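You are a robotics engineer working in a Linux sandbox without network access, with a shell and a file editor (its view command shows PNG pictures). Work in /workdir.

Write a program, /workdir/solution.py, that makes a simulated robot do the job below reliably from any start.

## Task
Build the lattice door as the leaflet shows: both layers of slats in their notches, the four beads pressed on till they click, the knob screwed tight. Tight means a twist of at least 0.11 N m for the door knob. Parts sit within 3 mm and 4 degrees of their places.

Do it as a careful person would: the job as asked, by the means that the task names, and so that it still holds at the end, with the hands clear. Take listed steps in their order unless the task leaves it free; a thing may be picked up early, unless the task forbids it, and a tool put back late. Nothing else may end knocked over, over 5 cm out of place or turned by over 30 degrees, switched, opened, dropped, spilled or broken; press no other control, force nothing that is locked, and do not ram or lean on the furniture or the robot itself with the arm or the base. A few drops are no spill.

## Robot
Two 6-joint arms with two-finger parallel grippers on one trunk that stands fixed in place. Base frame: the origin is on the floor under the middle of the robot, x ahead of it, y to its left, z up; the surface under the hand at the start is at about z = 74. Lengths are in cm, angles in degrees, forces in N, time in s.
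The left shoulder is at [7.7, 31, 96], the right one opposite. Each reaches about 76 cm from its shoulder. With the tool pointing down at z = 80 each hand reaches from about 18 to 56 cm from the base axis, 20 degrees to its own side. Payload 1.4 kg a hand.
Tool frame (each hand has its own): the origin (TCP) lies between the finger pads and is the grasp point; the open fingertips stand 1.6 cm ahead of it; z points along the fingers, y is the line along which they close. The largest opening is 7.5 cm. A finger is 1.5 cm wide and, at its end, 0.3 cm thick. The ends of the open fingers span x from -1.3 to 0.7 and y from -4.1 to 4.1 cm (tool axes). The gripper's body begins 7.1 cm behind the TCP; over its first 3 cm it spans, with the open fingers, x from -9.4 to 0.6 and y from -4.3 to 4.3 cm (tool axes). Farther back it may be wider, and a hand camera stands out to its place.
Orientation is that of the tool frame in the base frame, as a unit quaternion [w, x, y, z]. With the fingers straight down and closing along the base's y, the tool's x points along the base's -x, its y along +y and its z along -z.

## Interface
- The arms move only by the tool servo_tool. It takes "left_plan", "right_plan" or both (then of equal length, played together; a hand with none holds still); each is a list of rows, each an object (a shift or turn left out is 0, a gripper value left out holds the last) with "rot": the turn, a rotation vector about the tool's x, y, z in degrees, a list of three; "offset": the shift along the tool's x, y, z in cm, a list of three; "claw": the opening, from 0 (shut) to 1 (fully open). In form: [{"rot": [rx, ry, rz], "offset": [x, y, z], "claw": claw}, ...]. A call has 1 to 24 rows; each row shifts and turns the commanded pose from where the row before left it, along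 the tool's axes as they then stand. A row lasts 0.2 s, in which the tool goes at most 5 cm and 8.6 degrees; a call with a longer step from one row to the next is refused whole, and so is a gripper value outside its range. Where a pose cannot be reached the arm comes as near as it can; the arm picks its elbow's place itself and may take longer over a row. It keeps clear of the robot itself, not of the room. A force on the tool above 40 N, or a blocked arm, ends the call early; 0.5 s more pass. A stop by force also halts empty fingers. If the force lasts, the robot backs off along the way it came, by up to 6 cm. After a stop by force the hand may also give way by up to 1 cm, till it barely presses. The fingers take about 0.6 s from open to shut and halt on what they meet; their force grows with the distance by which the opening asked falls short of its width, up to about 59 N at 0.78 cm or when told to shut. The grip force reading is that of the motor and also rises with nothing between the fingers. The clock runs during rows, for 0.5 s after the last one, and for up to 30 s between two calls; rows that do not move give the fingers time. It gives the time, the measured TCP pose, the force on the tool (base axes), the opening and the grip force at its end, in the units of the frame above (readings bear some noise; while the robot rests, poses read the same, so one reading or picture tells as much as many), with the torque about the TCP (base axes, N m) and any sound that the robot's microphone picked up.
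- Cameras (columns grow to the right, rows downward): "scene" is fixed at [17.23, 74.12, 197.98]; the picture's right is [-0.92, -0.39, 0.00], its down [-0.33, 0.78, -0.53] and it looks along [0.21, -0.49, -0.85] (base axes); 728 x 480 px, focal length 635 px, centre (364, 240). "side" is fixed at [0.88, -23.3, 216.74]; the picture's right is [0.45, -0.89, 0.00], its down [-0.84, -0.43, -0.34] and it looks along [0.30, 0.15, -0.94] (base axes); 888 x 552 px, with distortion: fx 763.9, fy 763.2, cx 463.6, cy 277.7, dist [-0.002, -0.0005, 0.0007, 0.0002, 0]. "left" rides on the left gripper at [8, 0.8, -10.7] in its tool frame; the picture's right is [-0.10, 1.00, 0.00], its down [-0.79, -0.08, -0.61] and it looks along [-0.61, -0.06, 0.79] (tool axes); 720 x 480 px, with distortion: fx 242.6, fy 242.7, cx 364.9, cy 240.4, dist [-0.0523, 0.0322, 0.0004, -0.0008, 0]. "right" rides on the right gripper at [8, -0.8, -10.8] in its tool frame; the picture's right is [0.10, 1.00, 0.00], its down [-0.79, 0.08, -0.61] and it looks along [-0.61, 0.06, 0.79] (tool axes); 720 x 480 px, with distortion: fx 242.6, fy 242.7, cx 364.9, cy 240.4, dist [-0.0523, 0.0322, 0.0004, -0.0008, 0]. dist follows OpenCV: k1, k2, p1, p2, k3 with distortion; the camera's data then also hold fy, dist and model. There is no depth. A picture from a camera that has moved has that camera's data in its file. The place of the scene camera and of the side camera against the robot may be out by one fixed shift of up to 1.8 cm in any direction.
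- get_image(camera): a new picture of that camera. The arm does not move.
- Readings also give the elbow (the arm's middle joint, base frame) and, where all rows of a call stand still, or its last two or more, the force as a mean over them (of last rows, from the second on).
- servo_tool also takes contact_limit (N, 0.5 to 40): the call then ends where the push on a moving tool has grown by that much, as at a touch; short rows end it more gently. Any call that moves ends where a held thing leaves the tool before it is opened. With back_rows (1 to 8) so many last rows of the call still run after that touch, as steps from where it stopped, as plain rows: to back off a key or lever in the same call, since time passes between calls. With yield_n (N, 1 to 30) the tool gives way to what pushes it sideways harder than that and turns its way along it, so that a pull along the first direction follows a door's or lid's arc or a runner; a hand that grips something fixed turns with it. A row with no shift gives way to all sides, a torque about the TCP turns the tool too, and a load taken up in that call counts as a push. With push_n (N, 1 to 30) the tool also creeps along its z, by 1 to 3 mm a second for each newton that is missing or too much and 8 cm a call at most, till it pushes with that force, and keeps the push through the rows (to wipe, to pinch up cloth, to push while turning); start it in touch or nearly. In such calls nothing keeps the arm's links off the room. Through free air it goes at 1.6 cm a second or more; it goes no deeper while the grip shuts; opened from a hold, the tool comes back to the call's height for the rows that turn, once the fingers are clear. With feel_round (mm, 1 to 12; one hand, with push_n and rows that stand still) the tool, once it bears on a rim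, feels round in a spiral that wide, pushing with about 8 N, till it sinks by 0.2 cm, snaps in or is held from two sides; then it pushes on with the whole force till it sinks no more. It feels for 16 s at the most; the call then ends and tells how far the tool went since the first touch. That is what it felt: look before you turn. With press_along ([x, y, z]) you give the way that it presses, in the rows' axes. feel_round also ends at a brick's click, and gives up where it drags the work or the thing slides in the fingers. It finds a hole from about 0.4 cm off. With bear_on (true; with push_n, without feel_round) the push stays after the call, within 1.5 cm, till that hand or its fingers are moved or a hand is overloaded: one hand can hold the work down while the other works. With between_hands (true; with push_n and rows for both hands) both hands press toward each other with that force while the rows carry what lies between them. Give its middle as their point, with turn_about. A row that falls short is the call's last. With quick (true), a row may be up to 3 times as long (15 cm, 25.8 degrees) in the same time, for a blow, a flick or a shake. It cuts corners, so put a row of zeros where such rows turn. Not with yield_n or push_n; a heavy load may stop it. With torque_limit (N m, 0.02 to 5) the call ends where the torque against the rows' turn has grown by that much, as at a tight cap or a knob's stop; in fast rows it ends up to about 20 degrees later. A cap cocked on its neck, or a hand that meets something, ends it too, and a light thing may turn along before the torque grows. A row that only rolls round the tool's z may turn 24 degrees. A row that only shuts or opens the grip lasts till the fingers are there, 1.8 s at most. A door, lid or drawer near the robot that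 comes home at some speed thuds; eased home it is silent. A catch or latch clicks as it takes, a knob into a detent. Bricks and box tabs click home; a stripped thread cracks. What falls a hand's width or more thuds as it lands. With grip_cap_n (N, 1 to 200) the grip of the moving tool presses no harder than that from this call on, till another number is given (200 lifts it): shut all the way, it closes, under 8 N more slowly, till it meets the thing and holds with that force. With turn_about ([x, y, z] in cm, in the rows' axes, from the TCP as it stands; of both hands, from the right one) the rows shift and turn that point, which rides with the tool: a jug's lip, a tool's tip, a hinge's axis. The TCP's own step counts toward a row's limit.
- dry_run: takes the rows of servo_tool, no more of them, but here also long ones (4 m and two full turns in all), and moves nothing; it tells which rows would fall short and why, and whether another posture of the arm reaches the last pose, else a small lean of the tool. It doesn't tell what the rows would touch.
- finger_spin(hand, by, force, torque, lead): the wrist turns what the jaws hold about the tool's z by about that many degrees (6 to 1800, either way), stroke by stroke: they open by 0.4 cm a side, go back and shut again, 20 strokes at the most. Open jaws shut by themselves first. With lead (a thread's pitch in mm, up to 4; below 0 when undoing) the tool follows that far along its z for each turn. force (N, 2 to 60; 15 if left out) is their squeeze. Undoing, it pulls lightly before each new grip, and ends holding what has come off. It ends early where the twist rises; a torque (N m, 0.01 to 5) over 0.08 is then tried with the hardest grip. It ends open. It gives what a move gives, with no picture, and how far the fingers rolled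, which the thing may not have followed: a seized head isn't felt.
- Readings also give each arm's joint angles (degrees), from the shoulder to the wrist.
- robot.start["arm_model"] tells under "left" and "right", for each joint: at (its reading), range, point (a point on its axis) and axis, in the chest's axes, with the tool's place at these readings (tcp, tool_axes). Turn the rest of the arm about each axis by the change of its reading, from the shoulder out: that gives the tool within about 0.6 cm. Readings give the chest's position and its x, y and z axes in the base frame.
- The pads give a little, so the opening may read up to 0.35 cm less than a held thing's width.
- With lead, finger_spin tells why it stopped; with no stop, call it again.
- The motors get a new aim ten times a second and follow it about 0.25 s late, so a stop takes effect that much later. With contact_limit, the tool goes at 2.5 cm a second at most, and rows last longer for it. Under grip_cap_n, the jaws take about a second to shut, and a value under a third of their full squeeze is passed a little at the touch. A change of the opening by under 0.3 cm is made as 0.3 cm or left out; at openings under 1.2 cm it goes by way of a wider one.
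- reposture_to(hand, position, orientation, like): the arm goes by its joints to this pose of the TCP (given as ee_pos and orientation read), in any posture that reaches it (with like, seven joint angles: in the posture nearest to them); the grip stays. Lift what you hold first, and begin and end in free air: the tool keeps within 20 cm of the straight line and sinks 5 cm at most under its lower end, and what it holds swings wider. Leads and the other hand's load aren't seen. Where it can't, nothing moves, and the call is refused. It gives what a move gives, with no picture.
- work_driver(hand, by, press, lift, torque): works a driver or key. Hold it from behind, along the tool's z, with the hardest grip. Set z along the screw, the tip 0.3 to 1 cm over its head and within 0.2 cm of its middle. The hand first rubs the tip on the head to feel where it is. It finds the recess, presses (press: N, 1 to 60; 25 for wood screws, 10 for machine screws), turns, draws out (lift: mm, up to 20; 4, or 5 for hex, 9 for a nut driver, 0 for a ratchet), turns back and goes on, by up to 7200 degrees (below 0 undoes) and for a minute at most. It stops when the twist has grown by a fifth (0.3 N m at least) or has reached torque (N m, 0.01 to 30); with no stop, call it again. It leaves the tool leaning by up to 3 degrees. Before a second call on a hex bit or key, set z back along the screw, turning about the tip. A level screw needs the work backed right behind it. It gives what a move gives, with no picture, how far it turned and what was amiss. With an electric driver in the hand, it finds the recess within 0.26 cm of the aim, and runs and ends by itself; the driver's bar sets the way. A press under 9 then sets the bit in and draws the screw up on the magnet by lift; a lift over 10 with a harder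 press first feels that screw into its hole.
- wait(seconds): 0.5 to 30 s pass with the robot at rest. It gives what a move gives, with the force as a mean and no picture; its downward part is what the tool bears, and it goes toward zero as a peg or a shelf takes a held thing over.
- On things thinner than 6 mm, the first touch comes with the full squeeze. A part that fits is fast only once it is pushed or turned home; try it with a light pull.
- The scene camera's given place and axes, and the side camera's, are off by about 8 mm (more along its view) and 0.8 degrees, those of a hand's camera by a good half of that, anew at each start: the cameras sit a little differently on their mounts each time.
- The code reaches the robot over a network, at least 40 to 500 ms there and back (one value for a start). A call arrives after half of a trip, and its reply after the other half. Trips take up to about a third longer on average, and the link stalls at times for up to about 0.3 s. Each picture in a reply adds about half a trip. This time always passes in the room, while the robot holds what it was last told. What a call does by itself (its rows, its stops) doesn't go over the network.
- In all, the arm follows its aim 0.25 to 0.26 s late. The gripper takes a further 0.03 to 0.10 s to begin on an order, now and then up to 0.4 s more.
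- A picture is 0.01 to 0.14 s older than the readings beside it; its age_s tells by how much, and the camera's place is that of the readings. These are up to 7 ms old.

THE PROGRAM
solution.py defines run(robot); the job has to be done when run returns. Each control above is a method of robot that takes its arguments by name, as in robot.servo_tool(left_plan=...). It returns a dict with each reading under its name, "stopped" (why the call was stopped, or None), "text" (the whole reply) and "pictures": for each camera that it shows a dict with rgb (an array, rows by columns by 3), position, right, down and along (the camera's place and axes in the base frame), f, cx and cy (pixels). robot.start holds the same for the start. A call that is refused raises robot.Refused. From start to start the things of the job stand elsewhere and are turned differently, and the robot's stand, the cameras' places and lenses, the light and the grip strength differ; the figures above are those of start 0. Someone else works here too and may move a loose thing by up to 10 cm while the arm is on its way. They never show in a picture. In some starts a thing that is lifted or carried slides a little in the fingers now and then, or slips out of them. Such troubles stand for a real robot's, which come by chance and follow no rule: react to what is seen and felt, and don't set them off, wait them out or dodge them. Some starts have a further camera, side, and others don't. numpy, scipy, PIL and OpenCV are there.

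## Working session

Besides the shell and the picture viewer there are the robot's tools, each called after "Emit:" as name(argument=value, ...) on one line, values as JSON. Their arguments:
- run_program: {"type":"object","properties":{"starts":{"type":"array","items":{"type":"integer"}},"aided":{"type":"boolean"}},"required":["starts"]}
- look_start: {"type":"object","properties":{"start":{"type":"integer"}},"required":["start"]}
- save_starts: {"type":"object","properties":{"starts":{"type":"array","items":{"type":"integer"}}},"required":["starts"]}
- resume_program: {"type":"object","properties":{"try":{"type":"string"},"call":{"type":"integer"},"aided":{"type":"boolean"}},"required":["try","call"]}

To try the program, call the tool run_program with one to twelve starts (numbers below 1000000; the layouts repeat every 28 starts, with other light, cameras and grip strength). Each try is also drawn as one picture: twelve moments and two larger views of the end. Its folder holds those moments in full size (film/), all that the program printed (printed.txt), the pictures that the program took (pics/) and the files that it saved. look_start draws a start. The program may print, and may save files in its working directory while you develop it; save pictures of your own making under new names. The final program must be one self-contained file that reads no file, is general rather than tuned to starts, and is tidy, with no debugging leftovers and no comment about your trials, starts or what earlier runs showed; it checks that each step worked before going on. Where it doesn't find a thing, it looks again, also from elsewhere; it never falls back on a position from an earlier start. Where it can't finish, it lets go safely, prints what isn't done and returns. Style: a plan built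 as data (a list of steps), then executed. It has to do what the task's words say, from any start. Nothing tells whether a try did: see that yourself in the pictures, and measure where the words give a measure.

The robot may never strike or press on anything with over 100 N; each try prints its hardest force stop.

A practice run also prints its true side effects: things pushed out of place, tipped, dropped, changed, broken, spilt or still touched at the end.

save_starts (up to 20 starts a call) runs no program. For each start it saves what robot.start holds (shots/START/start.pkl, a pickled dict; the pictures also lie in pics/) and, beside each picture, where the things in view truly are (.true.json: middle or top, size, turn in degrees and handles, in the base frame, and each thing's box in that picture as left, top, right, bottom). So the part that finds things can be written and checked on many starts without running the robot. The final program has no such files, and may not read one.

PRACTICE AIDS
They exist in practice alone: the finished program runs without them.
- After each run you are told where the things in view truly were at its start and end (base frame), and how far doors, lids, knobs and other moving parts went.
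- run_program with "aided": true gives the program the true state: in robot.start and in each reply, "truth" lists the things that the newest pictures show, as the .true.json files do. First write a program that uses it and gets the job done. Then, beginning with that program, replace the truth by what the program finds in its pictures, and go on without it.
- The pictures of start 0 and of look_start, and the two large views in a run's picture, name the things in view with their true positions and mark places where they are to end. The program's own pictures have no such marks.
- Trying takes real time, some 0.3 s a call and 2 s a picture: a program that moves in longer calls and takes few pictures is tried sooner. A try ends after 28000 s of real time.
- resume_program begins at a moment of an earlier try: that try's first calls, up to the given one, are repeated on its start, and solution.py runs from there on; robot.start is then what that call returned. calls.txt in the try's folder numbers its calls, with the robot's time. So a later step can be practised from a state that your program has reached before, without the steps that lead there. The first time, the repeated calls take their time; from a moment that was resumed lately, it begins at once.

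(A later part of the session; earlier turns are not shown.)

```bash
cd /workdir; cat src/p0_*.py src/p1_*.py
```

```text
"""Builds the lattice door: two layers of slats, four beads and the knob.

The hand cameras do the measuring. The door frame serves as the target that
calibrates both arms, and every part is fitted by its edges on the table, in the
fingers and in its place. Lengths are in cm, angles in degrees, poses 4 x 4.
"""
import re
from collections import namedtuple
from functools import cached_property, partial
from itertools import islice

import cv2
import numpy as np
from numpy.linalg import inv, norm
from scipy.optimize import least_squares, linear_sum_assignment, minimize
from scipy.spatial.transform import Rotation

TABLE = 74.0


class Trouble(Exception):
    """A step did not work out."""


# ---------------------------------------------------------------- poses

def pose(shift=(0, 0, 0), turn=(0, 0, 0)):
    """The pose with this shift and rotation vector; both may be stacks."""
    shift, turn = np.broadcast_arrays(np.array(shift, float), np.array(turn, float))
    result = np.zeros(shift.shape[:-1] + (4, 4))
    turns = Rotation.from_rotvec(np.radians(turn.reshape(-1, 3)))
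    result[..., :3, :3] = turns.as_matrix().reshape(shift.shape + (3,))
    result[..., :3, 3] = shift
    result[..., 3, 3] = 1
    return result


def vec(x, y, z):
    return np.stack(np.broadcast_arrays(x, y, z), -1).astype(float)


def flat(x, y, z, yaw):
    return pose(vec(x, y, z), vec(0, 0, yaw))


def raised(poses, height):
    return pose((0, 0, height)) @ poses


def nudge(six):
    return pose(six[..., :3], six[..., 3:])


def twist(m):
    """Shift and rotation vector of a pose, the inverse of nudge."""
    turn = Rotation.from_matrix(m[..., :3, :3]).as_rotvec()
    return np.concatenate([m[..., :3, 3], np.degrees(turn)], -1)


def apply(m, points):
    shift = m[:3, 3] if m.ndim == 2 else m[..., None, :3, 3]
    return np.asarray(points, float) @ np.swapaxes(m[..., :3, :3], -1, -2) + shift


def yaw_of(m):
    return np.degrees(np.arctan2(m[..., 1, 0], m[..., 0, 0]))


def wrap(angle, period=360):
    return (angle + period / 2) % period - period / 2


def unit(v):
    return v / norm(v, axis=-1, keepdims=True)


def grid(*axes):
    """Every combination of the axes' values, one flat array an axis."""
    return [a.ravel() for a in np.meshgrid(*axes, indexing="ij")]


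DOWN = pose(turn=(0, 180, 0))


def hand_pose(x, y, z, yaw, lean=0, bank=0):
    """Fingers down; at yaw 0, lean points them toward +x and bank toward +y."""
    return flat(x, y, z, yaw) @ pose(turn=vec(bank, 0, 0)) @ pose(turn=vec(0, 180 - np.array(lean), 0))


# ---------------------------------------------------------------- kinematics

UPPER_ARM, FOREARM, WRIST, ELBOW_BEND = 26.40, 25.23, 7.4, 13.78
WRIST_TO_TCP = np.array([4.42, 0, 16.63])
# The upper front corner of the plate that carries the shoulders.
PLATE = np.array([15.4, 43.5, 83.5])
JOINT_LOW = np.array([-148, -88, 2, -88, 2, -118])
JOINT_HIGH = np.array([173, 118, 175, 88, 178, 118])


def shoulder(side):
    """The first joint's place; side is 1 for the left arm and -1 for the right."""
    return np.array([6.0, 30.0 * side, 96.0])


def forward(side, q):
    links = [((0, 0, 0), (0, 0, -side), 0), ((2, 0, 0), (0, 1, 0), 0),
             ((0, 0, UPPER_ARM), (0, 1, 0), -ELBOW_BEND), ((0, 0, FOREARM), (0, 1, 0), ELBOW_BEND),
             ((0, 0, WRIST), (-side, 0, 0), -90), ((0, 0, 0), (0, 0, -side), 0)]
    m = pose(shoulder(side))
    for i, (offset, axis, zero) in enumerate(links):
        m = m @ pose(offset, (q[..., i, None] + zero) * np.array(axis))
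    return m @ pose(WRIST_TO_TCP)


def inverse(side, m):
    """The joint angles for tool poses, and how far the arm could still stretch."""
    along = m[..., :3, 2]
    wrist = m[..., :3, 3] - m[..., :3, :3] @ WRIST_TO_TCP - shoulder(side)
    azimuth = np.arctan2(wrist[..., 1], wrist[..., 0])
    out, across = vec(np.cos(azimuth), np.sin(azimuth), 0), vec(-np.sin(azimuth), np.cos(azimuth), 0)
    swing = np.arcsin(np.clip((along * across).sum(-1), -1, 1))
    pitch = np.arctan2((along * out).sum(-1), along[..., 2]) % (2 * np.pi)
    r = norm(wrist[..., :2], axis=-1) - 2 - WRIST * np.sin(pitch)
    h = wrist[..., 2] - WRIST * np.cos(pitch)
    span = np.hypot(r, h)
    bend = np.arccos(np.clip((span ** 2 - UPPER_ARM ** 2 - FOREARM ** 2) / (2 * UPPER_ARM * FOREARM), -1, 1))
    lift = np.arctan2(r, h) - np.arctan2(FOREARM * np.sin(bend), UPPER_ARM + FOREARM * np.cos(bend))
    hinge = unit(np.cross(along, across))
    roll = np.arctan2((m[..., :3, 1] * hinge).sum(-1), (m[..., :3, 1] * np.cross(hinge, along)).sum(-1))
    q = np.stack([-side * azimuth, lift, bend, pitch - lift - bend, side * swing, -side * roll], -1)
    return np.degrees(q) + [0, 0, ELBOW_BEND, -ELBOW_BEND, 90, 0], UPPER_ARM + FOREARM - span


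# ---------------------------------------------------------------- arms

MAX_OPENING = 7.5
TIP = 1.6
# A finger's outline in tool axes: z, thickness, and x of its back edge.
FINGER = np.array([(1.2, 0.37, -0.92), (0.2, 0.53, -1.81), (-0.2, 0.59, -2.06), (-0.8, 0.70, -2.43),
                   (-1.2, 0.81, -2.68), (-3.2, 1.64, -3.93), (-5.2, 2.5, -5.2)])
FINGER_FRONT = 0.55
MOUNT = {"left": pose((7.98, 0.78, -10.72), (-28.46, -31.35, 91.77)),
         "right": pose((7.98, -0.78, -10.80), (-30.55, -27.72, 81.09))}
# The calibration: six joint zeros, the camera's mount, two wrist sags, the shoulder's two tilts and its shift.
USUAL_ERRORS = np.array([0.1, 0.9, 0.15, 0.2] + [0.0] * 8 + [0.7, 0.5, 0.0, -1.0, 0.17, 0.0, 0.09])
ERROR_SPREAD = np.array([0.5, 0.3, 0.3] + [2.2] * 3 + [0.4] * 6 + [0.2] * 2 + [0.25] * 2 + [0.15] * 3)
# The joints at which the fingertips are where they are read, whatever the joints' zeros.
HOME = inverse(1, hand_pose(38, 30, 90, 0))[0]
# N cm for each degree by which a joint trails its aim.
STIFFNESS = np.array([135] * 3 + [16.5] * 3)


class Arm:
    """One arm. Its goals and its tool are true poses; its aim is what the motors are told."""

    def __init__(self, robot, name, sounds):
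        self.robot, self.name, self.sounds = robot, name, sounds
        self.side = 1 if name == "left" else -1
        self.errors = USUAL_ERRORS
        self.held = None
        self.caution = 0.0
        self.read(robot.start)
        self.aim, self.aim_doubt = self.reading, 0.0

    def read(self, reply):
        self.reply = reply
        w, x, y, z = reply[self.name + "_orientation"]
        self.reading = pose(reply[self.name + "_ee_pos"], np.degrees(Rotation.from_quat([x, y, z, w]).as_rotvec()))
        self.q = inverse(self.side, self.reading)[0]
        self.width = reply[self.name + "_width"]
        self.sounds += re.findall("snap|click|pop", " ".join(re.findall("heard.*", reply["text"])))

    def joint_errors(self, q, errors):
        result = np.zeros(q.shape) + errors[:6]
        result[..., 3] += errors[12] * np.sin(np.radians(q[..., 1:4].sum(-1)))
        result[..., 4] += errors[13] * np.cos(np.radians(q[..., 4]))
        return result

    def footing(self, errors):
        usual, actual = forward(self.side, HOME + [USUAL_ERRORS[:6], errors[:6]])[:, :3, 3]
        return pose(shoulder(self.side) + errors[16:] + usual - actual, (*errors[14:16], 0)) @ pose(-shoulder(self.side))

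    def tool_at(self, q, errors=None):
        errors = self.errors if errors is None else errors
        return self.footing(errors) @ forward(self.side, q + self.joint_errors(q, errors))

    def joints_for(self, goals):
        """The joints' readings at these true poses, and how far the arm could still stretch."""
        q, slack = inverse(self.side, inv(self.footing(self.errors)) @ goals)
        return q - self.joint_errors(q - self.joint_errors(q, self.errors), self.errors), slack

    def mount(self, errors=None):
        return nudge((self.errors if errors is None else errors)[6:12]) @ MOUNT[self.name]

    @property
    def tool(self):
        return self.tool_at(self.q)

    @property
    def goal(self):
        return self.tool_at(inverse(self.side, self.aim)[0])

    def bearing(self, goal, points, forces):
        """The goal to aim at so that the soft arm, held up at this one, pushes with these forces at these points."""
        q, step = self.joints_for(goal)[0], 0.01
        moves = apply(self.tool_at(q + step * np.eye(6)) @ inv(self.tool_at(q)), points) - points
        return self.tool_at(q + (moves * forces).sum((1, 2)) / np.radians(step) / STIFFNESS)

    def steps(self, goals, speed):
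        """Rows that lead through the goals, in hundredths as the robot takes them, each with the aim that it ends at."""
        aim, steps = self.aim, []
        for goal in goals:
            end = forward(self.side, self.joints_for(goal)[0])
            change = twist(inv(aim) @ end)
            count = int(max(norm(change[:3]) / speed, norm(change[3:]) / min(8, 2 + 2 * speed))) + 1
            turn = (change[3:] / count).round(2)
            for left in range(count, 0, -1):
                offset = ((inv(aim) @ end)[:3, 3] / left).round(2)
                aim = aim @ pose(offset, turn)
                steps.append(({"offset": offset.tolist(), "rot": turn.tolist()}, aim))
        return steps

    def follow(self, goals, speed=3.5, rest=1, opening=None, **options):
        """Moves through the goals at speed cm a row. Returns why it stopped early, or None."""
        steps = self.steps(goals, speed)
        steps += [({"offset": [0, 0, 0]}, steps[-1][1] if steps else self.aim)] * rest
        claw = {} if opening is None else {"claw": float(np.clip(opening / MAX_OPENING, 0, 1))}
        for first in range(0, len(steps), 24):
            part = steps[first:first + 24]
            reply = self.robot.servo_tool(**{self.name + "_plan": [dict(row, **claw) for row, _ in part]}, **options)
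            self.read(reply)
            self.aim = part[-1][1]
            trace(self.name, "t %.0f" % reply["time_s"], "at", self.tool[:3, 3], "lag", self.reading[:3, 3] - self.aim[:3, 3], twist(inv(self.aim) @ self.reading)[3:], "w", self.width, remark(reply))
            if reply["stopped"] or "out of reach" in reply["text"]:
                self.lose_aim()
                return reply["stopped"] or "the arm fell short"
        return None

    def move(self, goals, **options):
        reason = self.follow(goals, **options)
        if reason:
            self.caution += 0.5 * ("out of reach" in self.reply["text"])
            raise Trouble(reason)

    def grip(self, opening):
        self.follow([], opening=opening)

    def lose_aim(self):
        """Notes that the robot itself has changed the aim."""
        self.aim, self.aim_doubt = self.reading, 1.0

    def recover_aim(self):
        """In free air, draws a doubtful aim toward the reading, less each time."""
        lag = twist(inv(self.aim) @ self.reading)
        if norm(lag[:3]) > 1:
            self.aim_doubt = 1.0
        self.aim = self.aim @ nudge(self.aim_doubt * lag)
        self.aim_doubt = max(0.6 * self.aim_doubt, min(self.aim_doubt, 0.15))
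```

```bash
cd /workdir; cat src/p2_*.py src/p3_*.py
```

```text
# ---------------------------------------------------------------- pictures

Fit = namedtuple("Fit", "pose score points matched")


def finger_edges(opening):
    z = np.arange(1.2, -3.3, -0.2)
    thick, back = (np.interp(-z, -FINGER[:, 0], FINGER[:, i]) for i in (1, 2))
    lines = [line * [1, side, 1] for side in (1, -1)
             for line in (vec(FINGER_FRONT, opening / 2 + thick, z), vec(back, opening / 2, z),
                          vec(np.linspace(-0.4, 0.25, 5), opening / 2, TIP))]
    return np.vstack(lines), unit(np.vstack([np.gradient(line, axis=0) for line in lines]))


def corners(size, bottom=0.0):
    """The corners of a box that stands on its origin."""
    length, width, height = size
    return vec(*grid([-length / 2, length / 2], [-width / 2, width / 2], [bottom, height]))


class View:
    """A picture of a hand camera, with the arm's joints at that moment."""

    def __init__(self, arm):
        picture = arm.robot.get_image(camera=arm.name)["pictures"][arm.name]
        self.arm, self.q, self.opening = arm, arm.q, arm.width
        self.rgb = picture["rgb"]
        self.focal = np.array([picture["f"], picture.get("fy", picture["f"])])
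        self.centre = np.array([picture["cx"], picture["cy"]])
        self.dist = picture.get("dist", np.zeros(5))
        keep(self)

    @property
    def tool(self):
        return self.arm.tool_at(self.q)

    @property
    def camera(self):
        return self.tool @ self.arm.mount()

    def project(self, points):
        """Pixels of points given in the camera's axes."""
        x, y = (points[..., i] / np.maximum(points[..., 2], 0.5) for i in (0, 1))
        k1, k2, p1, p2, k3 = self.dist
        r = x * x + y * y
        gain = 1 + r * (k1 + r * (k2 + r * k3))
        ideal = np.stack([x * gain + 2 * p1 * x * y + p2 * (r + 2 * x * x),
                          y * gain + 2 * p2 * x * y + p1 * (r + 2 * y * y)], -1)
        return ideal * self.focal + self.centre

    def mask(self, solids, margin=4):
        """The pixels that these convex solids cover, each given by points in the base frame."""
        covered = np.zeros(self.rgb.shape[:2], np.uint8)
        to_camera, share = inv(self.camera), np.linspace(0, 1, 25)[:, None, None, None]
        for solid in solids:
            points = apply(to_camera, solid)
            points = (share * points[:, None] + (1 - share) * points[None]).reshape(-1, 3)
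            points = points[points[:, 2] > 0.4 * norm(points, axis=1)]
            if len(points):
                cv2.fillConvexPoly(covered, cv2.convexHull(self.project(points).round().astype(np.int32)), 1)
        return cv2.dilate(covered, np.ones((2 * margin + 1,) * 2)) > 0

    def body_mask(self, margin=4):
        body = vec(*grid([-9.4, 1.2], [-4.6, 4.6], [-6.6, -14]))
        knuckles = vec(*grid([-6, 0.9], np.array([-1, 1]) * (self.opening / 2 + 2.7), [-5.2, -7.5]))
        return self.mask([apply(self.tool, solid) for solid in (body, knuckles)], margin)

    def gripper_mask(self, margin=4):
        outline = np.vstack([(TIP, 0.35, -0.6), FINGER])
        finger = np.array([(x, self.opening / 2 + y, z) for z, thick, back in outline
                           for x in (back, FINGER_FRONT) for y in (0, thick)])
        halves = [part * [1, side, 1] for side in (1, -1) for part in (finger[:20], finger[16:])]
        return self.mask([apply(self.tool, solid) for solid in halves], margin) | self.body_mask(margin)

    def in_sight(self, points, hidden):
        """Pixels of points in the camera's axes, and which of them the picture shows."""
        pixels = self.project(points)
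        height, width = hidden.shape
        seen = (points[..., 2] > 1) & (pixels > 3).all(-1) & (pixels < (width - 4, height - 4)).all(-1)
        column, row = pixels[seen].astype(int).T
        seen[seen] = ~hidden[row, column]
        return pixels, seen

    def shows(self, points):
        return self.in_sight(apply(inv(self.camera), points), self.gripper_mask())[1].all()

    def sample(self, image, pixels):
        pixels = pixels.astype(np.float32)
        return cv2.remap(image, pixels[..., 0], pixels[..., 1], cv2.INTER_LINEAR, borderMode=cv2.BORDER_REPLICATE)

    def nearest_edges(self, tone, pixels, along, radius):
        """For each pixel, the offset and the contrast of the likeliest edge across its line."""
        across = along[:, ::-1] * [-1, 1]
        offsets = np.arange(-radius - 1, radius + 1.01, 0.5)
        line = pixels[:, None] + across[:, None] * offsets[:, None]
        profile = sum(self.sample(tone, line + step * along[:, None]) for step in (-1, 0, 1)) / 3
        slope, offsets = profile[:, :-2] - profile[:, 2:], offsets[2:-2]
        slope = norm(slope, axis=2) if tone.ndim == 3 else np.maximum(slope, 0)
        before, middle, after = slope[:, :-2], slope[:, 1:-1], slope[:, 2:]
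        merit = middle * (middle >= before) * (middle >= after) * np.exp(-0.5 * (offsets / radius) ** 2)
        best = np.arange(len(pixels)), merit.argmax(1)
        bend = np.minimum(before[best] - 2 * middle[best] + after[best], -1e-6)
        offset = offsets[best[1]] + np.clip(0.25 * (before[best] - after[best]) / bend, -0.5, 0.5)
        return across, offset, middle[best] * (merit[best] > 4)

    def fit(self, edges, guess, spread, radii, hidden, by_colour=False, pivot=(0, 0, 0)):
        """The pose near the guess at which a model's edges lie on the picture's.

        edges(eye) gives points and directions in the model's axes; spread is the trust in
        the guess along these axes and about them at the pivot, radii the search widths in pixels.
        With by_colour only edges count that have wood on their left and the table on their right.
        """
        tone = 80 * np.clip(self.colours[..., 0], 0.05, 0.55) if by_colour else self.tone
        start, back, change = inv(self.camera) @ guess @ pose(pivot), inv(pose(pivot)), np.zeros(6)
        prior = 1 / np.array(spread, float) ** 2
        for radius in radii:
            model = start @ nudge(change) @ back
            points, directions = edges(inv(model)[:3, 3])
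            pixels, seen = self.in_sight(apply(model, points), hidden)
            points, directions, pixels = points[seen], directions[seen], pixels[seen]
            if len(points) < 12:
                return Fit(guess, 0.0, points, np.zeros(len(points), bool))
            along = unit(self.project(apply(model, points + 0.01 * directions)) - pixels)
            across, offset, contrast = self.nearest_edges(tone, pixels, along, radius)
            trust = np.minimum(contrast / 12, 1) ** 2 * min(1, 60 / len(points)) / 0.3 ** 2
            for _ in range(5):
                trials = start @ nudge(change + np.vstack([np.zeros(6), 0.001 * np.eye(6)])) @ back
                misses = ((self.project(apply(trials, points)) - pixels) * across).sum(-1) - offset
                miss, slopes = misses[0], (misses[1:] - misses[0]) / 0.001
                weighted = slopes * trust / (1 + (miss / (radius / 5 + 0.1)) ** 2)
                change -= np.linalg.solve(weighted @ slopes.T + np.diag(prior), weighted @ miss + prior * change)
        matched = (contrast > 0) & (abs(miss) < 0.4 * radii[-1])
        return Fit(self.camera @ start @ nudge(change) @ back, matched.mean(), points, matched)

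    @cached_property
    def tone(self):
        return cv2.GaussianBlur((255 * (np.arange(256, dtype=np.float32) / 255) ** 1.3)[self.rgb], (0, 0), 0.6)

    @cached_property
    def colours(self):
        """Redness, brightness and paleness of each pixel against the table's, all as logarithms."""
        red, green, blue = cv2.split(np.log(cv2.GaussianBlur(self.rgb.astype(np.float32), (0, 0), 0.8) + 4))
        # Where a bright picture cuts the red off, the lack of blue still tells how red the wood is.
        restored = np.where(red > np.log(248), np.interp(green - blue, [0.4, 0.9], [-0.1, 0.45]), red - green)
        colours = np.dstack([np.maximum(red - green, restored.astype(np.float32)), red, green - blue - 4 * (red - green)])
        plane = vec(*grid(np.arange(22, 76, 0.7), np.arange(-83, 84, 0.7), TABLE))
        pixels, seen = self.in_sight(apply(inv(self.camera), plane), self.gripper_mask(12))
        if not seen.any():
            raise Trouble("the table is not in the picture")
        seen &= abs(plane[:, 1]) <= max(55, np.percentile(abs(plane[seen, 1]), 40))
        column, row = pixels[seen].astype(int).T
        found = colours[row, column]
        greenest = found[:, 0] < np.percentile(found[:, 0], 15) + 0.12
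        return colours - np.median(found[greenest], axis=0)


# ---------------------------------------------------------------- the door and its parts
# The door's axes: the origin on the table under the window's middle, x toward the hinges.

Kind = namedtuple("Kind", "name size")
SLATS = [Kind(name + " slat", (length, 1.8, 0.9)) for name, length in (("long", 28.6), ("medium", 20.6), ("short", 12.6))]
LONG_SLAT = SLATS[0]
LONG_BEAD, SHORT_BEAD = BEADS = [Kind("long bead", (22.4, 2.4, 1.0)), Kind("short bead", (17.5, 2.4, 1.0))]
KNOB, LYING_KNOB = KNOBS = [Kind("knob", (2.45, 2.45, 3.3)), Kind("lying knob", (3.3, 2.45, 2.45))]
BARS = SLATS + BEADS
# The knob's foot, neck and head as heights and radii, and its axes within those of the lying knob.
KNOB_PROFILE = [[(0, 1.03), (1.06, 1.03)], [(1.06, 0.67), (1.41, 0.67)], [(1.41, 0.67), (1.95, 1.21), (2.81, 1.21), (3.3, 0.57)]]
LYING = pose((0.8, 0, 1.225), (0, 84, 0)) @ pose((0, 0, -2.45))

FRAME_SIZE, WINDOW, FRAME_TOP, PIN_TOP = 28.0, 18.0, 2.6, 3.5
NOTCH_PLAY, SLAT_PITCH, BEAD_OFFSET, PIN_OFFSET, HOLE_RADIUS = 0.07, 4.0, 10.0, 7.1, 0.35
STUD = np.array([-12.8, 0, PIN_TOP])
FRAME_BOX = corners((FRAME_SIZE, FRAME_SIZE, FRAME_TOP))


class Place:
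    """Where a part belongs in the door (x along it, y away from the door's middle, the origin
    on its underside), and how far from its middle the fingers may hold it there."""

    def __init__(self, name, kind, where, leeway):
        self.name, self.kind, self.pose, self.leeway = name, kind, where, leeway


def slat_layer(name, yaw, floor):
    return [Place(f"{name} {SLATS[abs(row)].name}", SLATS[abs(row)],
                  flat(0, 0, floor, yaw + 180 * (row < 0)) @ pose((0, SLAT_PITCH * abs(row), 0)),
                  SLATS[abs(row)].size[0] / 2 - 5.5) for row in (0, 1, -1, 2, -2)]


def bead_pair(kind, yaw):
    return [Place(kind.name, kind, flat(0, 0, FRAME_TOP, yaw + turn) @ pose((0, BEAD_OFFSET, 0)), 5.0) for turn in (0, 180)]


LOWER_SLATS, UPPER_SLATS = slat_layer("lower", 45, 0.8), slat_layer("upper", 135, 1.7)
LONG_BEADS, SHORT_BEADS = bead_pair(LONG_BEAD, 0), bead_pair(SHORT_BEAD, 90)
KNOB_PLACE = Place("knob", KNOB, flat(*STUD[:2], FRAME_TOP, 0), 1.0)
PLACES = LOWER_SLATS + UPPER_SLATS + LONG_BEADS + SHORT_BEADS + [KNOB_PLACE]


def rim(length, width, step=0.3):
    """Points round a rectangle, with the rim's direction and its outward normal at each."""
    points, directions = [], []
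    ends = vec(np.array([1, 1, -1, -1, 1]) * length / 2, np.array([-1, 1, 1, -1, -1]) * width / 2, 0)
    for a, b in zip(ends, ends[1:]):
        count = int(np.clip(norm(b - a) / step, 10, 60))
        points.append(a + (b - a) * ((np.arange(count) + 0.7) / (count + 0.4))[:, None])
        directions.append(np.tile(unit(b - a), (count, 1)))
    directions = np.vstack(directions)
    return np.vstack(points), directions, np.cross(directions, (0, 0, 1))


def circle(radius, count):
    angles = np.arange(count) * 2 * np.pi / count
    return radius * vec(np.cos(angles), np.sin(angles), 0)


def bar_outline(kind, eye):
    """The outline of a slat or bead as seen from the eye."""
    points, directions, normals = rim(*kind.size[:2], 0.2)
    return points + vec(0, 0, kind.size[2] * (((eye - points) * normals).sum(1) <= 0)), directions


def bar_top(kind, eye):
    """The rim of a bar's top and of its holes."""
    points, directions, _ = rim(*kind.size[:2], 0.2)
    for x in (PIN_OFFSET, -PIN_OFFSET) if kind in BEADS else ():
        points = np.vstack([points, circle(HOLE_RADIUS, 14) + (x, 0, 0)])
        directions = np.vstack([directions, np.cross(circle(1, 14), (0, 0, 1))])
    return points + (0, 0, kind.size[2]), directions


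def bar_edges(kind, eye):
    """A bar's outline, with its holes and the top of the end that faces the eye."""
    points, directions = bar_top(kind, eye)
    at_end = abs(points[:, 0]) > kind.size[0] / 2 - 0.01
    inner = (abs(points[:, 1]) < kind.size[1] / 2 - 0.01) & (~at_end | (eye[0] / points[:, 0] > 1))
    return [np.vstack([outer, own[inner]]) for outer, own in zip(bar_outline(kind, eye), (points, directions))]


def notch_for(place):
    return place.pose, place.kind.size[0] + 2 * NOTCH_PLAY, place.kind.size[1] + 2 * NOTCH_PLAY, place.pose[2, 3]


class Door:
    """The frame with the parts that are in it so far, as a relief of blocks: pose, length, width and height."""

    def __init__(self):
        self.pose, self.filled = None, []
        self.blocks = ([(np.eye(4), FRAME_SIZE, FRAME_SIZE, FRAME_TOP)] + [notch_for(place) for place in UPPER_SLATS + LOWER_SLATS]
                       + [(np.eye(4), WINDOW, WINDOW, 0)])
        self.steps = [self.steps_round(block) for block in self.blocks]

    @property
    def solid(self):
        return apply(self.pose, FRAME_BOX)

    def distance(self, points):
        """How far the nearest of these points is from the frame; below 0 within it."""
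        beyond = abs(apply(inv(self.pose), points)) - FRAME_BOX.max(0)
        return (norm(np.maximum(beyond, 0), axis=-1) + np.minimum(beyond.max(-1), 0)).min(-1)

    def axis_toward(self, direction):
        """The direction along the frame's rails that is nearest to this one."""
        axes = (self.pose @ flat(0, 0, 0, [0, 90, 180, 270]))[:, :3, 0]
        return axes[(axes @ direction).argmax()]

    def add(self, place):
        self.filled.append(place)
        self.blocks.append((place.pose, *place.kind.size[:2], place.pose[2, 3] + place.kind.size[2]))
        self.steps = [self.steps_round(block) for block in self.blocks]

    def steps_round(self, block):
        """The relief's steps along a block's rim: feet, directions with the higher side on their
        left, heights, whether they rise from the table and whether they lie within the frame."""
        where, length, width, _ = block
        line, along, out = rim(length, width, 0.25)
        line, along, out = apply(where, line) * [1, 1, 0], along @ where[:3, :3].T, out @ where[:3, :3].T
        sides = np.array([-0.12, -0.01, 0.01, 0.12])[:, None, None, None]
        levels = self.height(line + sides * out + np.array([-0.13, 0, 0.13])[:, None, None] * along)
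        far_in, inside, outside, far_out = levels[:, 1]
        chosen = (np.ptp(levels, axis=1) == 0).all(0) & ((inside - outside) * (far_in - far_out) > 0.01)
        along *= np.sign(inside - outside)[:, None]
        high, low = np.maximum(inside, outside), np.minimum(inside, outside)
        return [a[chosen] for a in (line, along, high, low == 0, np.full(len(line), length != FRAME_SIZE))]

    def height(self, points):
        heights = np.zeros(points.shape[:-1])
        for block, length, width, top in self.blocks:
            local = abs((points[..., :2] - block[:2, 3]) @ block[:2, :2])
            heights[(local[..., 0] < length / 2) & (local[..., 1] < width / 2)] = top
        return heights

    def open_to(self, eye, points):
        """Which of these points the door does not hide from the eye."""
        rays = eye - points
        share = np.linspace(0.02, 1, 16)[:, None] * (PIN_TOP + 0.2 - points[:, 2]) / rays[:, 2]
        way = points + share[..., None] * rays
        return (self.height(way) <= way[..., 2]).all(0)

    def edges(self, eye, outline_only=False):
        feet, directions, tops, on_table, inner = map(np.concatenate, zip(*self.steps))
        facing = ((eye - feet) * np.cross(directions, (0, 0, 1))).sum(1) > 0
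        on_table &= ~(inner & bool(self.filled))
        at_foot = on_table & facing
        at_top = on_table & ~facing if outline_only else inner | ~facing
        points = np.vstack([feet[at_foot], (feet + vec(0, 0, tops))[at_top]])
        directions = np.vstack([directions[at_foot], directions[at_top]])
        seen = self.open_to(eye, points)
        return points[seen], directions[seen]

    def fit(self, view, guess, covered=()):
        """The door's pose in a picture, sought ever wider round the guess till it fits."""
        hidden = view.gripper_mask() | view.mask(covered)
        outline, fits = partial(self.edges, outline_only=True), []
        for doubt in range(3):
            start = guess
            if doubt > 1:
                start = view.fit(outline, start, [1.5] * 3 + [3] * 3, (36, 24, 16, 10), hidden, by_colour=True).pose
            if doubt > 0:
                start = view.fit(outline, start, [0.5] * 3 + [1] * 3, (14, 9, 6), hidden).pose
            fits.append(view.fit(self.edges, start, [0.3] * 3 + [0.5] * 3, (6, 4, 3, 2), hidden))
            if fits[-1].score > 0.74 and is_door(fits[-1]):
                break
        return max(fits, key=lambda fit: fit.matched.sum())

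    def search(self, view):
        """The best fit of the door anywhere in a picture, whichever way round it lies."""
        cell = 0.5
        xs, ys = np.arange(10, 90, cell), np.arange(-50, 50, cell)
        plane = vec(xs[:, None], ys[None], TABLE + FRAME_TOP / 2)
        pixels, seen = view.in_sight(apply(inv(view.camera), plane), view.gripper_mask(10))
        wood = view.sample(np.clip(view.colours[..., 0] / 0.2 - 1, -1, 1), pixels) * seen
        offsets = np.arange(-44, 45) * cell
        best = []
        for yaw in range(0, 90, 6):
            distance = abs(apply(flat(0, 0, 0, -yaw), vec(offsets[:, None], offsets[None], 0))).max(-1)
            zones = [distance < WINDOW / 2 - 0.5, distance < FRAME_SIZE / 2 + 0.5, distance < FRAME_SIZE / 2 + 2.5]
            pattern = np.select(zones, [0.18 * min(len(self.filled), 10) - 1.5, 1, -1])
            match = cv2.filter2D(wood, -1, pattern, borderType=cv2.BORDER_CONSTANT)
            row, column = np.unravel_index(match.argmax(), match.shape)
            best.append((match.max(), xs[row], ys[column], yaw))
        _, x, y, yaw = max(best)
        return self.fit(view, flat(x, y, TABLE, yaw))

    def stud_sign(self, view, guess):
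        """How much less red than the wood round it the spot is where the steel stud should be."""
        spots = np.vstack([STUD - vec(0, 0, np.linspace(0.1, 0.7, 4)), circle(1, 12) * (1, 1.6, 0) + (STUD[0], 0, FRAME_TOP)])
        pixels, seen = view.in_sight(apply(inv(view.camera) @ guess, spots), view.gripper_mask())
        redness = view.sample(view.colours[..., 0], pixels[None])[0]
        return (np.median(redness[4:]) - redness[:4].mean()) * seen.all()


def is_door(fit):
    return fit.score > 0.55 and fit.matched.sum() > 130


def locate_fingers(view):
    """Where the middle between the open fingers lies in the camera's axes, or None."""
    fit = view.fit(lambda eye: finger_edges(view.opening), view.tool, [0.5] * 6, (16, 10, 6, 3, 2), np.zeros(view.rgb.shape[:2], bool))
    return (inv(view.camera) @ fit.pose)[:3, 3] if fit.score > 0.75 else None


def calibrate(arms, sightings, fingers, door_pose):
    """Fits the arms' errors to the door as their cameras saw it. Returns its pose and the misfits in cm.

    sightings holds (arm, joints, the door in the camera's axes), fingers (arm, the TCP in these axes).
    """
    count = len(ERROR_SPREAD)

    def misfits(x):
        door = inv(flat(x[-3], x[-2], TABLE, x[-1]))
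        views, rest = [], []
        for index, arm in enumerate(arms):
            errors = x[index * count:(index + 1) * count]
            own = [(q, seen) for other, q, seen in sightings if other is arm]
            if own:
                q, seen = map(np.array, zip(*own))
                views.append(twist(door @ arm.tool_at(q, errors) @ arm.mount(errors) @ seen))
            tips = [tip for other, tip in fingers if other is arm]
            if tips:
                rest.append(apply(arm.mount(errors), np.median(tips, axis=0)) / 0.04)
            rest.append((errors - USUAL_ERRORS) / ERROR_SPREAD)
        return np.vstack(views), np.concatenate(rest)

    def residuals(x):
        views, rest = misfits(x)
        return np.concatenate([(views / ([0.09] * 3 + [0.17] * 3)).ravel(), rest])

    start = np.concatenate([arm.errors for arm in arms] + [door_pose[:2, 3], [yaw_of(door_pose)]])
    x = least_squares(residuals, start, loss="soft_l1", f_scale=2, max_nfev=30).x
    for index, arm in enumerate(arms):
        arm.errors = x[index * count:(index + 1) * count]
    return flat(x[-3], x[-2], TABLE, x[-1]), norm(misfits(x)[0][:, :3], axis=1)
```

```bash
cd /workdir; cat src/p4_*.py
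```

```text
# ---------------------------------------------------------------- the table and what lies on it

CELL = 0.25
MAP_X, MAP_Y = np.arange(8, 100, CELL), np.arange(-84, 84, CELL)
MAP_POINTS = vec(MAP_X[:, None], MAP_Y[None], TABLE + 0.45)
# Wood is redder than WOOD; the slats are paler than PALE, the frame and the beads darker, the knob paler than BRASS.
WOOD, PALE, BRASS = 0.27, -1.6, -1.3


def mosaic(views, covered):
    """The colours of the table's plane from above, and where it was seen."""
    total, weight = np.zeros(MAP_POINTS.shape), np.zeros(MAP_POINTS.shape[:2])
    for view in views:
        eye = view.camera[:3, 3]
        pixels, seen = view.in_sight(apply(inv(view.camera), MAP_POINTS), view.gripper_mask(6) | view.mask(covered, 2))
        sharpness = seen * ((eye[2] - TABLE) / norm(MAP_POINTS - eye, axis=-1) ** 3) ** 2
        # A burnt-out pixel counts only where no picture shows more, and then as far brighter than the table.
        burnt = view.sample(view.rgb, pixels).min(-1) > 240
        sharpness *= np.where(MAP_Y * view.arm.side > -10, 1, 0.1) * np.where(burnt, 0.02, 1)
        total += sharpness[..., None] * (view.sample(view.colours, pixels) + vec(0, burnt, 0))
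        weight += sharpness
    seen = weight > 2e-10
    return total / np.maximum(weight, 1e-12)[..., None] * seen[..., None], seen


def cells(points):
    """The map's rows and columns under these points."""
    return (np.clip(((points[..., 0] - MAP_X[0]) / CELL).round().astype(int), 0, len(MAP_X) - 1),
            np.clip(((points[..., 1] - MAP_Y[0]) / CELL).round().astype(int), 0, len(MAP_Y) - 1))


def footprint(points, margin=0.0):
    """The cells under a convex solid, widened by the margin."""
    covered = np.zeros(MAP_POINTS.shape[:2], np.uint8)
    cv2.fillConvexPoly(covered, cv2.convexHull(np.stack(cells(points)[::-1], -1).astype(np.int32)), 1)
    return distance_to(covered > 0) <= margin


def distance_to(region):
    return cv2.distanceTransform((~region).astype(np.uint8), cv2.DIST_L2, 5) * CELL


def blobs(region):
    count, labels = cv2.connectedComponents(region.astype(np.uint8), connectivity=4)
    areas = np.bincount(labels.ravel()) * CELL ** 2
    return [labels == i for i in range(1, count) if areas[i] > 2]


def best_bar(evidence, kinds, centre, reach):
    """The bar that covers most of the evidence (1 for, -1 against) near the centre, with its gain."""
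    offsets = np.arange(-reach, reach, CELL)
    patch = vec(offsets[:, None], offsets[None], 0)
    best = (-np.inf,)
    for yaw in np.arange(0, 180, 1.5):
        turned = flat(*centre, TABLE, yaw)
        picture = evidence[cells(apply(turned, patch))]
        for kind in kinds:
            box = tuple(int(round(side / CELL)) for side in kind.size[1::-1])
            gains = cv2.boxFilter(picture, -1, box, normalize=False, borderType=cv2.BORDER_CONSTANT) * CELL ** 2
            row, column = np.unravel_index(gains.argmax(), gains.shape)
            if gains[row, column] > best[0]:
                half_cell = [CELL / 2 * (side % 2 == 0) for side in box[::-1]]
                middle = offsets[row] - half_cell[0], offsets[column] - half_cell[1], 0
                best = gains[row, column], Part(kind, turned @ pose(middle))
    return best


class Part:
    """A loose part: x along it, the origin on its underside."""

    def __init__(self, kind, where):
        self.kind, self.pose = kind, where

    @property
    def solid(self):
        return apply(self.pose, corners(self.kind.size))


def level(m):
    """The pose flat on the table that is nearest to this one."""
    return flat(m[0, 3], m[1, 3], TABLE, yaw_of(m))


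def locate_bar(view, kind, guess, door):
    """The slat or bead that lies on the table near the guess, flat or on edge, or None."""
    hidden, spread, fits = view.gripper_mask() | view.mask([door.solid]), (1, 1, 0.01, 0.02, 0.02, 3), []
    height, width, length = sorted(kind.size)
    for shape, doubt in ((Kind(kind.name, (length, width, height)), 0), (Kind(kind.name, (length, height, width)), 0.1)):
        rough = view.fit(partial(bar_outline, shape), guess, spread, (16, 10, 6, 4), hidden, by_colour=True)
        fine = view.fit(partial(bar_edges, shape), rough.pose, spread, (3, 2), hidden)
        fits.append(((rough.score + fine.score) / 2 - doubt, Part(shape, level(fine.pose))))
    score, part = max(fits, key=lambda fit: fit[0])
    trace("bar fit", [round(float(fit[0]), 2) for fit in fits], twist(inv(guess) @ part.pose))
    return part if score > 0.55 else None


def locate_knob(view, guess):
    """The knob, standing or lying, whose silhouette covers the brass near the guess best, or None."""
    zoom, to_camera = 2, inv(view.camera)
    corner = view.project(apply(to_camera, raised(guess, 1.3)[:3, 3])) - 50
    window = corner + np.dstack(np.meshgrid(*[np.arange(0, 100, 1 / zoom)] * 2))
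    brassy = np.minimum(view.colours[..., 0] / 0.15 - 1, (view.colours[..., 2] - BRASS) / 0.4)
    brass = view.sample(np.clip(brassy, -1, 1) * ~view.gripper_mask(2), window)
    pieces = [np.vstack([circle(radius, 24) + (0, 0, z) for z, radius in piece]) for piece in KNOB_PROFILE]

    def silhouette(kind, x):
        where = to_camera @ guess @ flat(*x[:2], 0, 30 * x[2]) @ (LYING if kind == LYING_KNOB else np.eye(4))
        covered = np.zeros(brass.shape, np.uint8)
        for piece in pieces:
            outline = (view.project(apply(where, piece)) - corner) * zoom * 16
            cv2.fillConvexPoly(covered, cv2.convexHull(outline.astype(np.int32)), 1, shift=4)
        return covered

    fits = []
    for kind, turn in [(KNOB, 0)] + [(LYING_KNOB, turn) for turn in range(0, 12, 2)]:
        simplex = np.vstack([np.zeros(3), 0.6 * np.eye(3)]) + (0, 0, turn)
        result = minimize(lambda x: -(silhouette(kind, x) * brass).sum(), simplex[0], method="Nelder-Mead",
                          options={"initial_simplex": simplex, "xatol": 0.01, "fatol": 2})
        fits.append((result.fun, kind, result.x * (1, 1, kind == LYING_KNOB)))
    _, kind, x = min(fits, key=lambda fit: fit[0])
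    inside = silhouette(kind, x) > 0
    around = (cv2.dilate(inside.astype(np.uint8), np.ones((15, 15))) > 0) & ~inside
    contrast = brass[inside].sum() / (inside.sum() + 1) - brass[around].sum() / (around.sum() + 1)
    trace("knob fit", kind.name, x * (1, 1, 30), "contrast", float(contrast), [int(-f[0]) for f in fits])
    return Part(kind, guess @ flat(*x[:2], 0, 30 * x[2])) if contrast > 1 else None


def locate(view, kind, guess, door):
    return locate_knob(view, guess) if kind in KNOBS else locate_bar(view, kind, guess, door)


def relief(door, parts):
    """How high the door and the loose parts stand over each cell."""
    heights = door.height(apply(inv(door.pose), MAP_POINTS))
    for part in parts:
        heights[footprint(part.solid)] = part.kind.size[2]
    return heights


def resting(kind, spots, heights):
    """The poses in which a bar comes to rest when it falls on the relief at these spots."""
    along = np.linspace(-0.5, 0.5, 16) * kind.size[0]
    under = cv2.dilate(heights, np.ones((5, 5)))[cells(apply(spots, vec(along, 0, 0)))]
    slopes = (under[:, None, 8:] - under[:, :8, None]) / (along[8:] - along[:8, None])
    middles = (under[:, :8, None] - slopes * along[:8, None]).reshape(len(spots), -1)
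    slope = slopes.reshape(len(spots), -1)[range(len(spots)), middles.argmax(1)]
    return spots @ pose(vec(0, 0, middles.max(1)), vec(0, -np.degrees(np.arctan(slope)), 0))


def locate_fallen(views, fallen, door, parts):
    """A bar that fell near this pose, found by its edges and by wood of its colour where none is known to be, or None."""
    kind, heights = fallen.kind, relief(door, parts)
    alike = SLATS if kind in SLATS else BEADS
    known = [part.solid for part in parts if part.kind in alike]
    known += [apply(door.pose @ place.pose, corners(place.kind.size)) for place in door.filled if place.kind in alike]
    if kind in BEADS:
        rail = corners((FRAME_SIZE, (FRAME_SIZE - WINDOW) / 2, FRAME_TOP)) + (0, (FRAME_SIZE + WINDOW) / 4, 0)
        known += list(apply(door.pose @ flat(0, 0, 0, [0, 90, 180, 270]), rail))
    evidence = []
    for view in views:
        its_colour = (view.colours[..., 0] > WOOD) & ((view.colours[..., 2] > PALE) == (kind in SLATS))
        evidence.append((view, np.where(its_colour, np.where(view.mask(known, 2), 0.1, 1), -1), view.gripper_mask()))
    top = vec(*grid(np.linspace(-0.48, 0.48, 24), [-0.4, 0, 0.4], [1])) * kind.size

    def cover(poses):
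        shares = []
        for view, image, hidden in evidence:
            pixels, seen = view.in_sight(apply(inv(view.camera) @ poses, top), hidden)
            column, row = (pixels * seen[..., None]).round().astype(int).transpose(2, 0, 1)
            shares.append((image[row, column] * seen).mean(1))
        return np.mean(shares, axis=0)

    def refined(guess):
        for view, _, hidden in evidence:
            guess = view.fit(partial(bar_top, kind), guess, (0.4, 0.3, 0.03, 0.5, 0.3, 3), (8, 5, 3), hidden).pose
        scores = [view.fit(partial(bar_top, kind), guess, (0.1, 0.06, 0.06, 1, 0.3, 0.3), (3, 2), hidden).score
                  for view, _, hidden in evidence]
        return min(scores) + cover(guess[None])[0], guess

    x, y, yaw = grid(*[np.arange(-11, 11.1, 0.6)] * 2, np.arange(-90, 90, 3))
    poses = resting(kind, level(fallen.pose) @ flat(x, y, 0, yaw), heights)
    score, best = max(map(refined, poses[np.argsort(-cover(poses))[:60]]), key=lambda pair: pair[0])
    trace("fallen", kind.name, float(score), float(cover(best[None])[0]), best[:3, 3], yaw_of(best))
    return Part(kind, best) if score > 0.75 else None


def opened(region, width):
    """The region without all that is narrower than the width."""
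    kernel = np.ones((int(width / CELL) | 1,) * 2)
    return cv2.morphologyEx(region.astype(np.uint8), cv2.MORPH_OPEN, kernel) > 0


def find_parts(colours, seen, top):
    """The slats and beads that a mosaic shows on the table's top, and what may be the knob, the likeliest first."""
    def surrounded(solid):
        beside = footprint(solid, 1.5) & ~footprint(solid, 0.7) & seen
        return (abs(redness[beside]) < 0.2).sum() / (beside.sum() + 1)

    redness, parts, knobs = colours[..., 0], [], []
    wood = (redness > WOOD) & top
    for blob in blobs(wood & (distance_to(opened(wood, 5.5)) > 2)):
        points = MAP_POINTS[blob]
        centre, reach = points[:, :2].mean(0), norm(np.ptp(points, axis=0)) / 2 + 3
        if reach < 6.5 and surrounded(points) > 0.6:
            knobs.append((np.maximum(redness[blob] - WOOD, 0).sum(), Part(LYING_KNOB, flat(*centre, TABLE, 0))))
        near = distance_to(blob) < 0.6
        rest = near.copy()
        while 6.5 < reach < 30 and rest.sum() * CELL ** 2 > 14:
            evidence = np.where(near, np.clip(redness / WOOD - 1, -1, rest), -1.0 * seen).astype(np.float32)
            _, part = best_bar(evidence, BARS, centre, reach)
            dark = np.median(colours[footprint(part.solid), 2]) < PALE
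            other_wood = colours[..., 2] > -2.45 * redness if dark else colours[..., 2] < -2.65 * redness
            evidence[(evidence > 0) & other_wood] *= 0.3
            gain, part = best_bar(evidence, BEADS if dark else SLATS, centre, reach)
            if gain < (0.72 if dark else 0.55) * np.prod(part.kind.size[:2]) or surrounded(part.solid) < 0.3:
                break
            trace("found", part.kind.name, part.pose[:2, 3], yaw_of(part.pose), "gain", gain / np.prod(part.kind.size[:2]), "red", float(np.percentile(redness[footprint(part.solid)], 75)), "free", surrounded(part.solid))
            parts.append(part)
            rest &= ~footprint(part.solid, 0.5)
    trace("knobs", [(round(float(a), 1), k.pose[:2, 3]) for a, k in knobs])
    return parts + [knob for size, knob in sorted(knobs, key=lambda pair: -pair[0])[:6] if size > 1.5]


class Table:
    """What a survey shows: the top, the loose parts on it and the tall things to keep off."""

    def __init__(self, views, door, top=None):
        plate = corners((2 * PLATE[0], 2 * PLATE[1], PLATE[2]), bottom=80)
        colours, seen = mosaic(views, [door.solid, plate])
        bare = seen & (abs(colours[..., 0]) < 0.13) & (colours[..., 1] < 0.45)
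        wide = [blob for blob in blobs(opened(bare, 4)) if blob.sum() * CELL ** 2 > 200 and MAP_POINTS[blob][:, 0].mean() > 25]
        self.top = footprint(MAP_POINTS[np.any(wide, axis=0)]) if top is None else top
        self.to_edge = distance_to(~self.top)
        found = [part for part in find_parts(colours, seen, self.to_edge > 0.5) if self.to_edge[cells(part.pose[:3, 3])] > 1.6]
        knobs = (locate_knob(view, part.pose) for part in found if part.kind in KNOBS
                 for view in sorted(views, key=lambda view: norm(view.camera[:3, 3] - part.pose[:3, 3])) if view.shows(part.solid))
        self.parts = [part for part in found if part.kind in BARS] + list(islice(filter(None, knobs), 1))
        known = [bare, ~self.top, footprint(door.solid, 3)] + [footprint(part.solid, 1.5) for part in self.parts]
        self.to_tall = distance_to(opened(~np.any(known, axis=0), 4))
```

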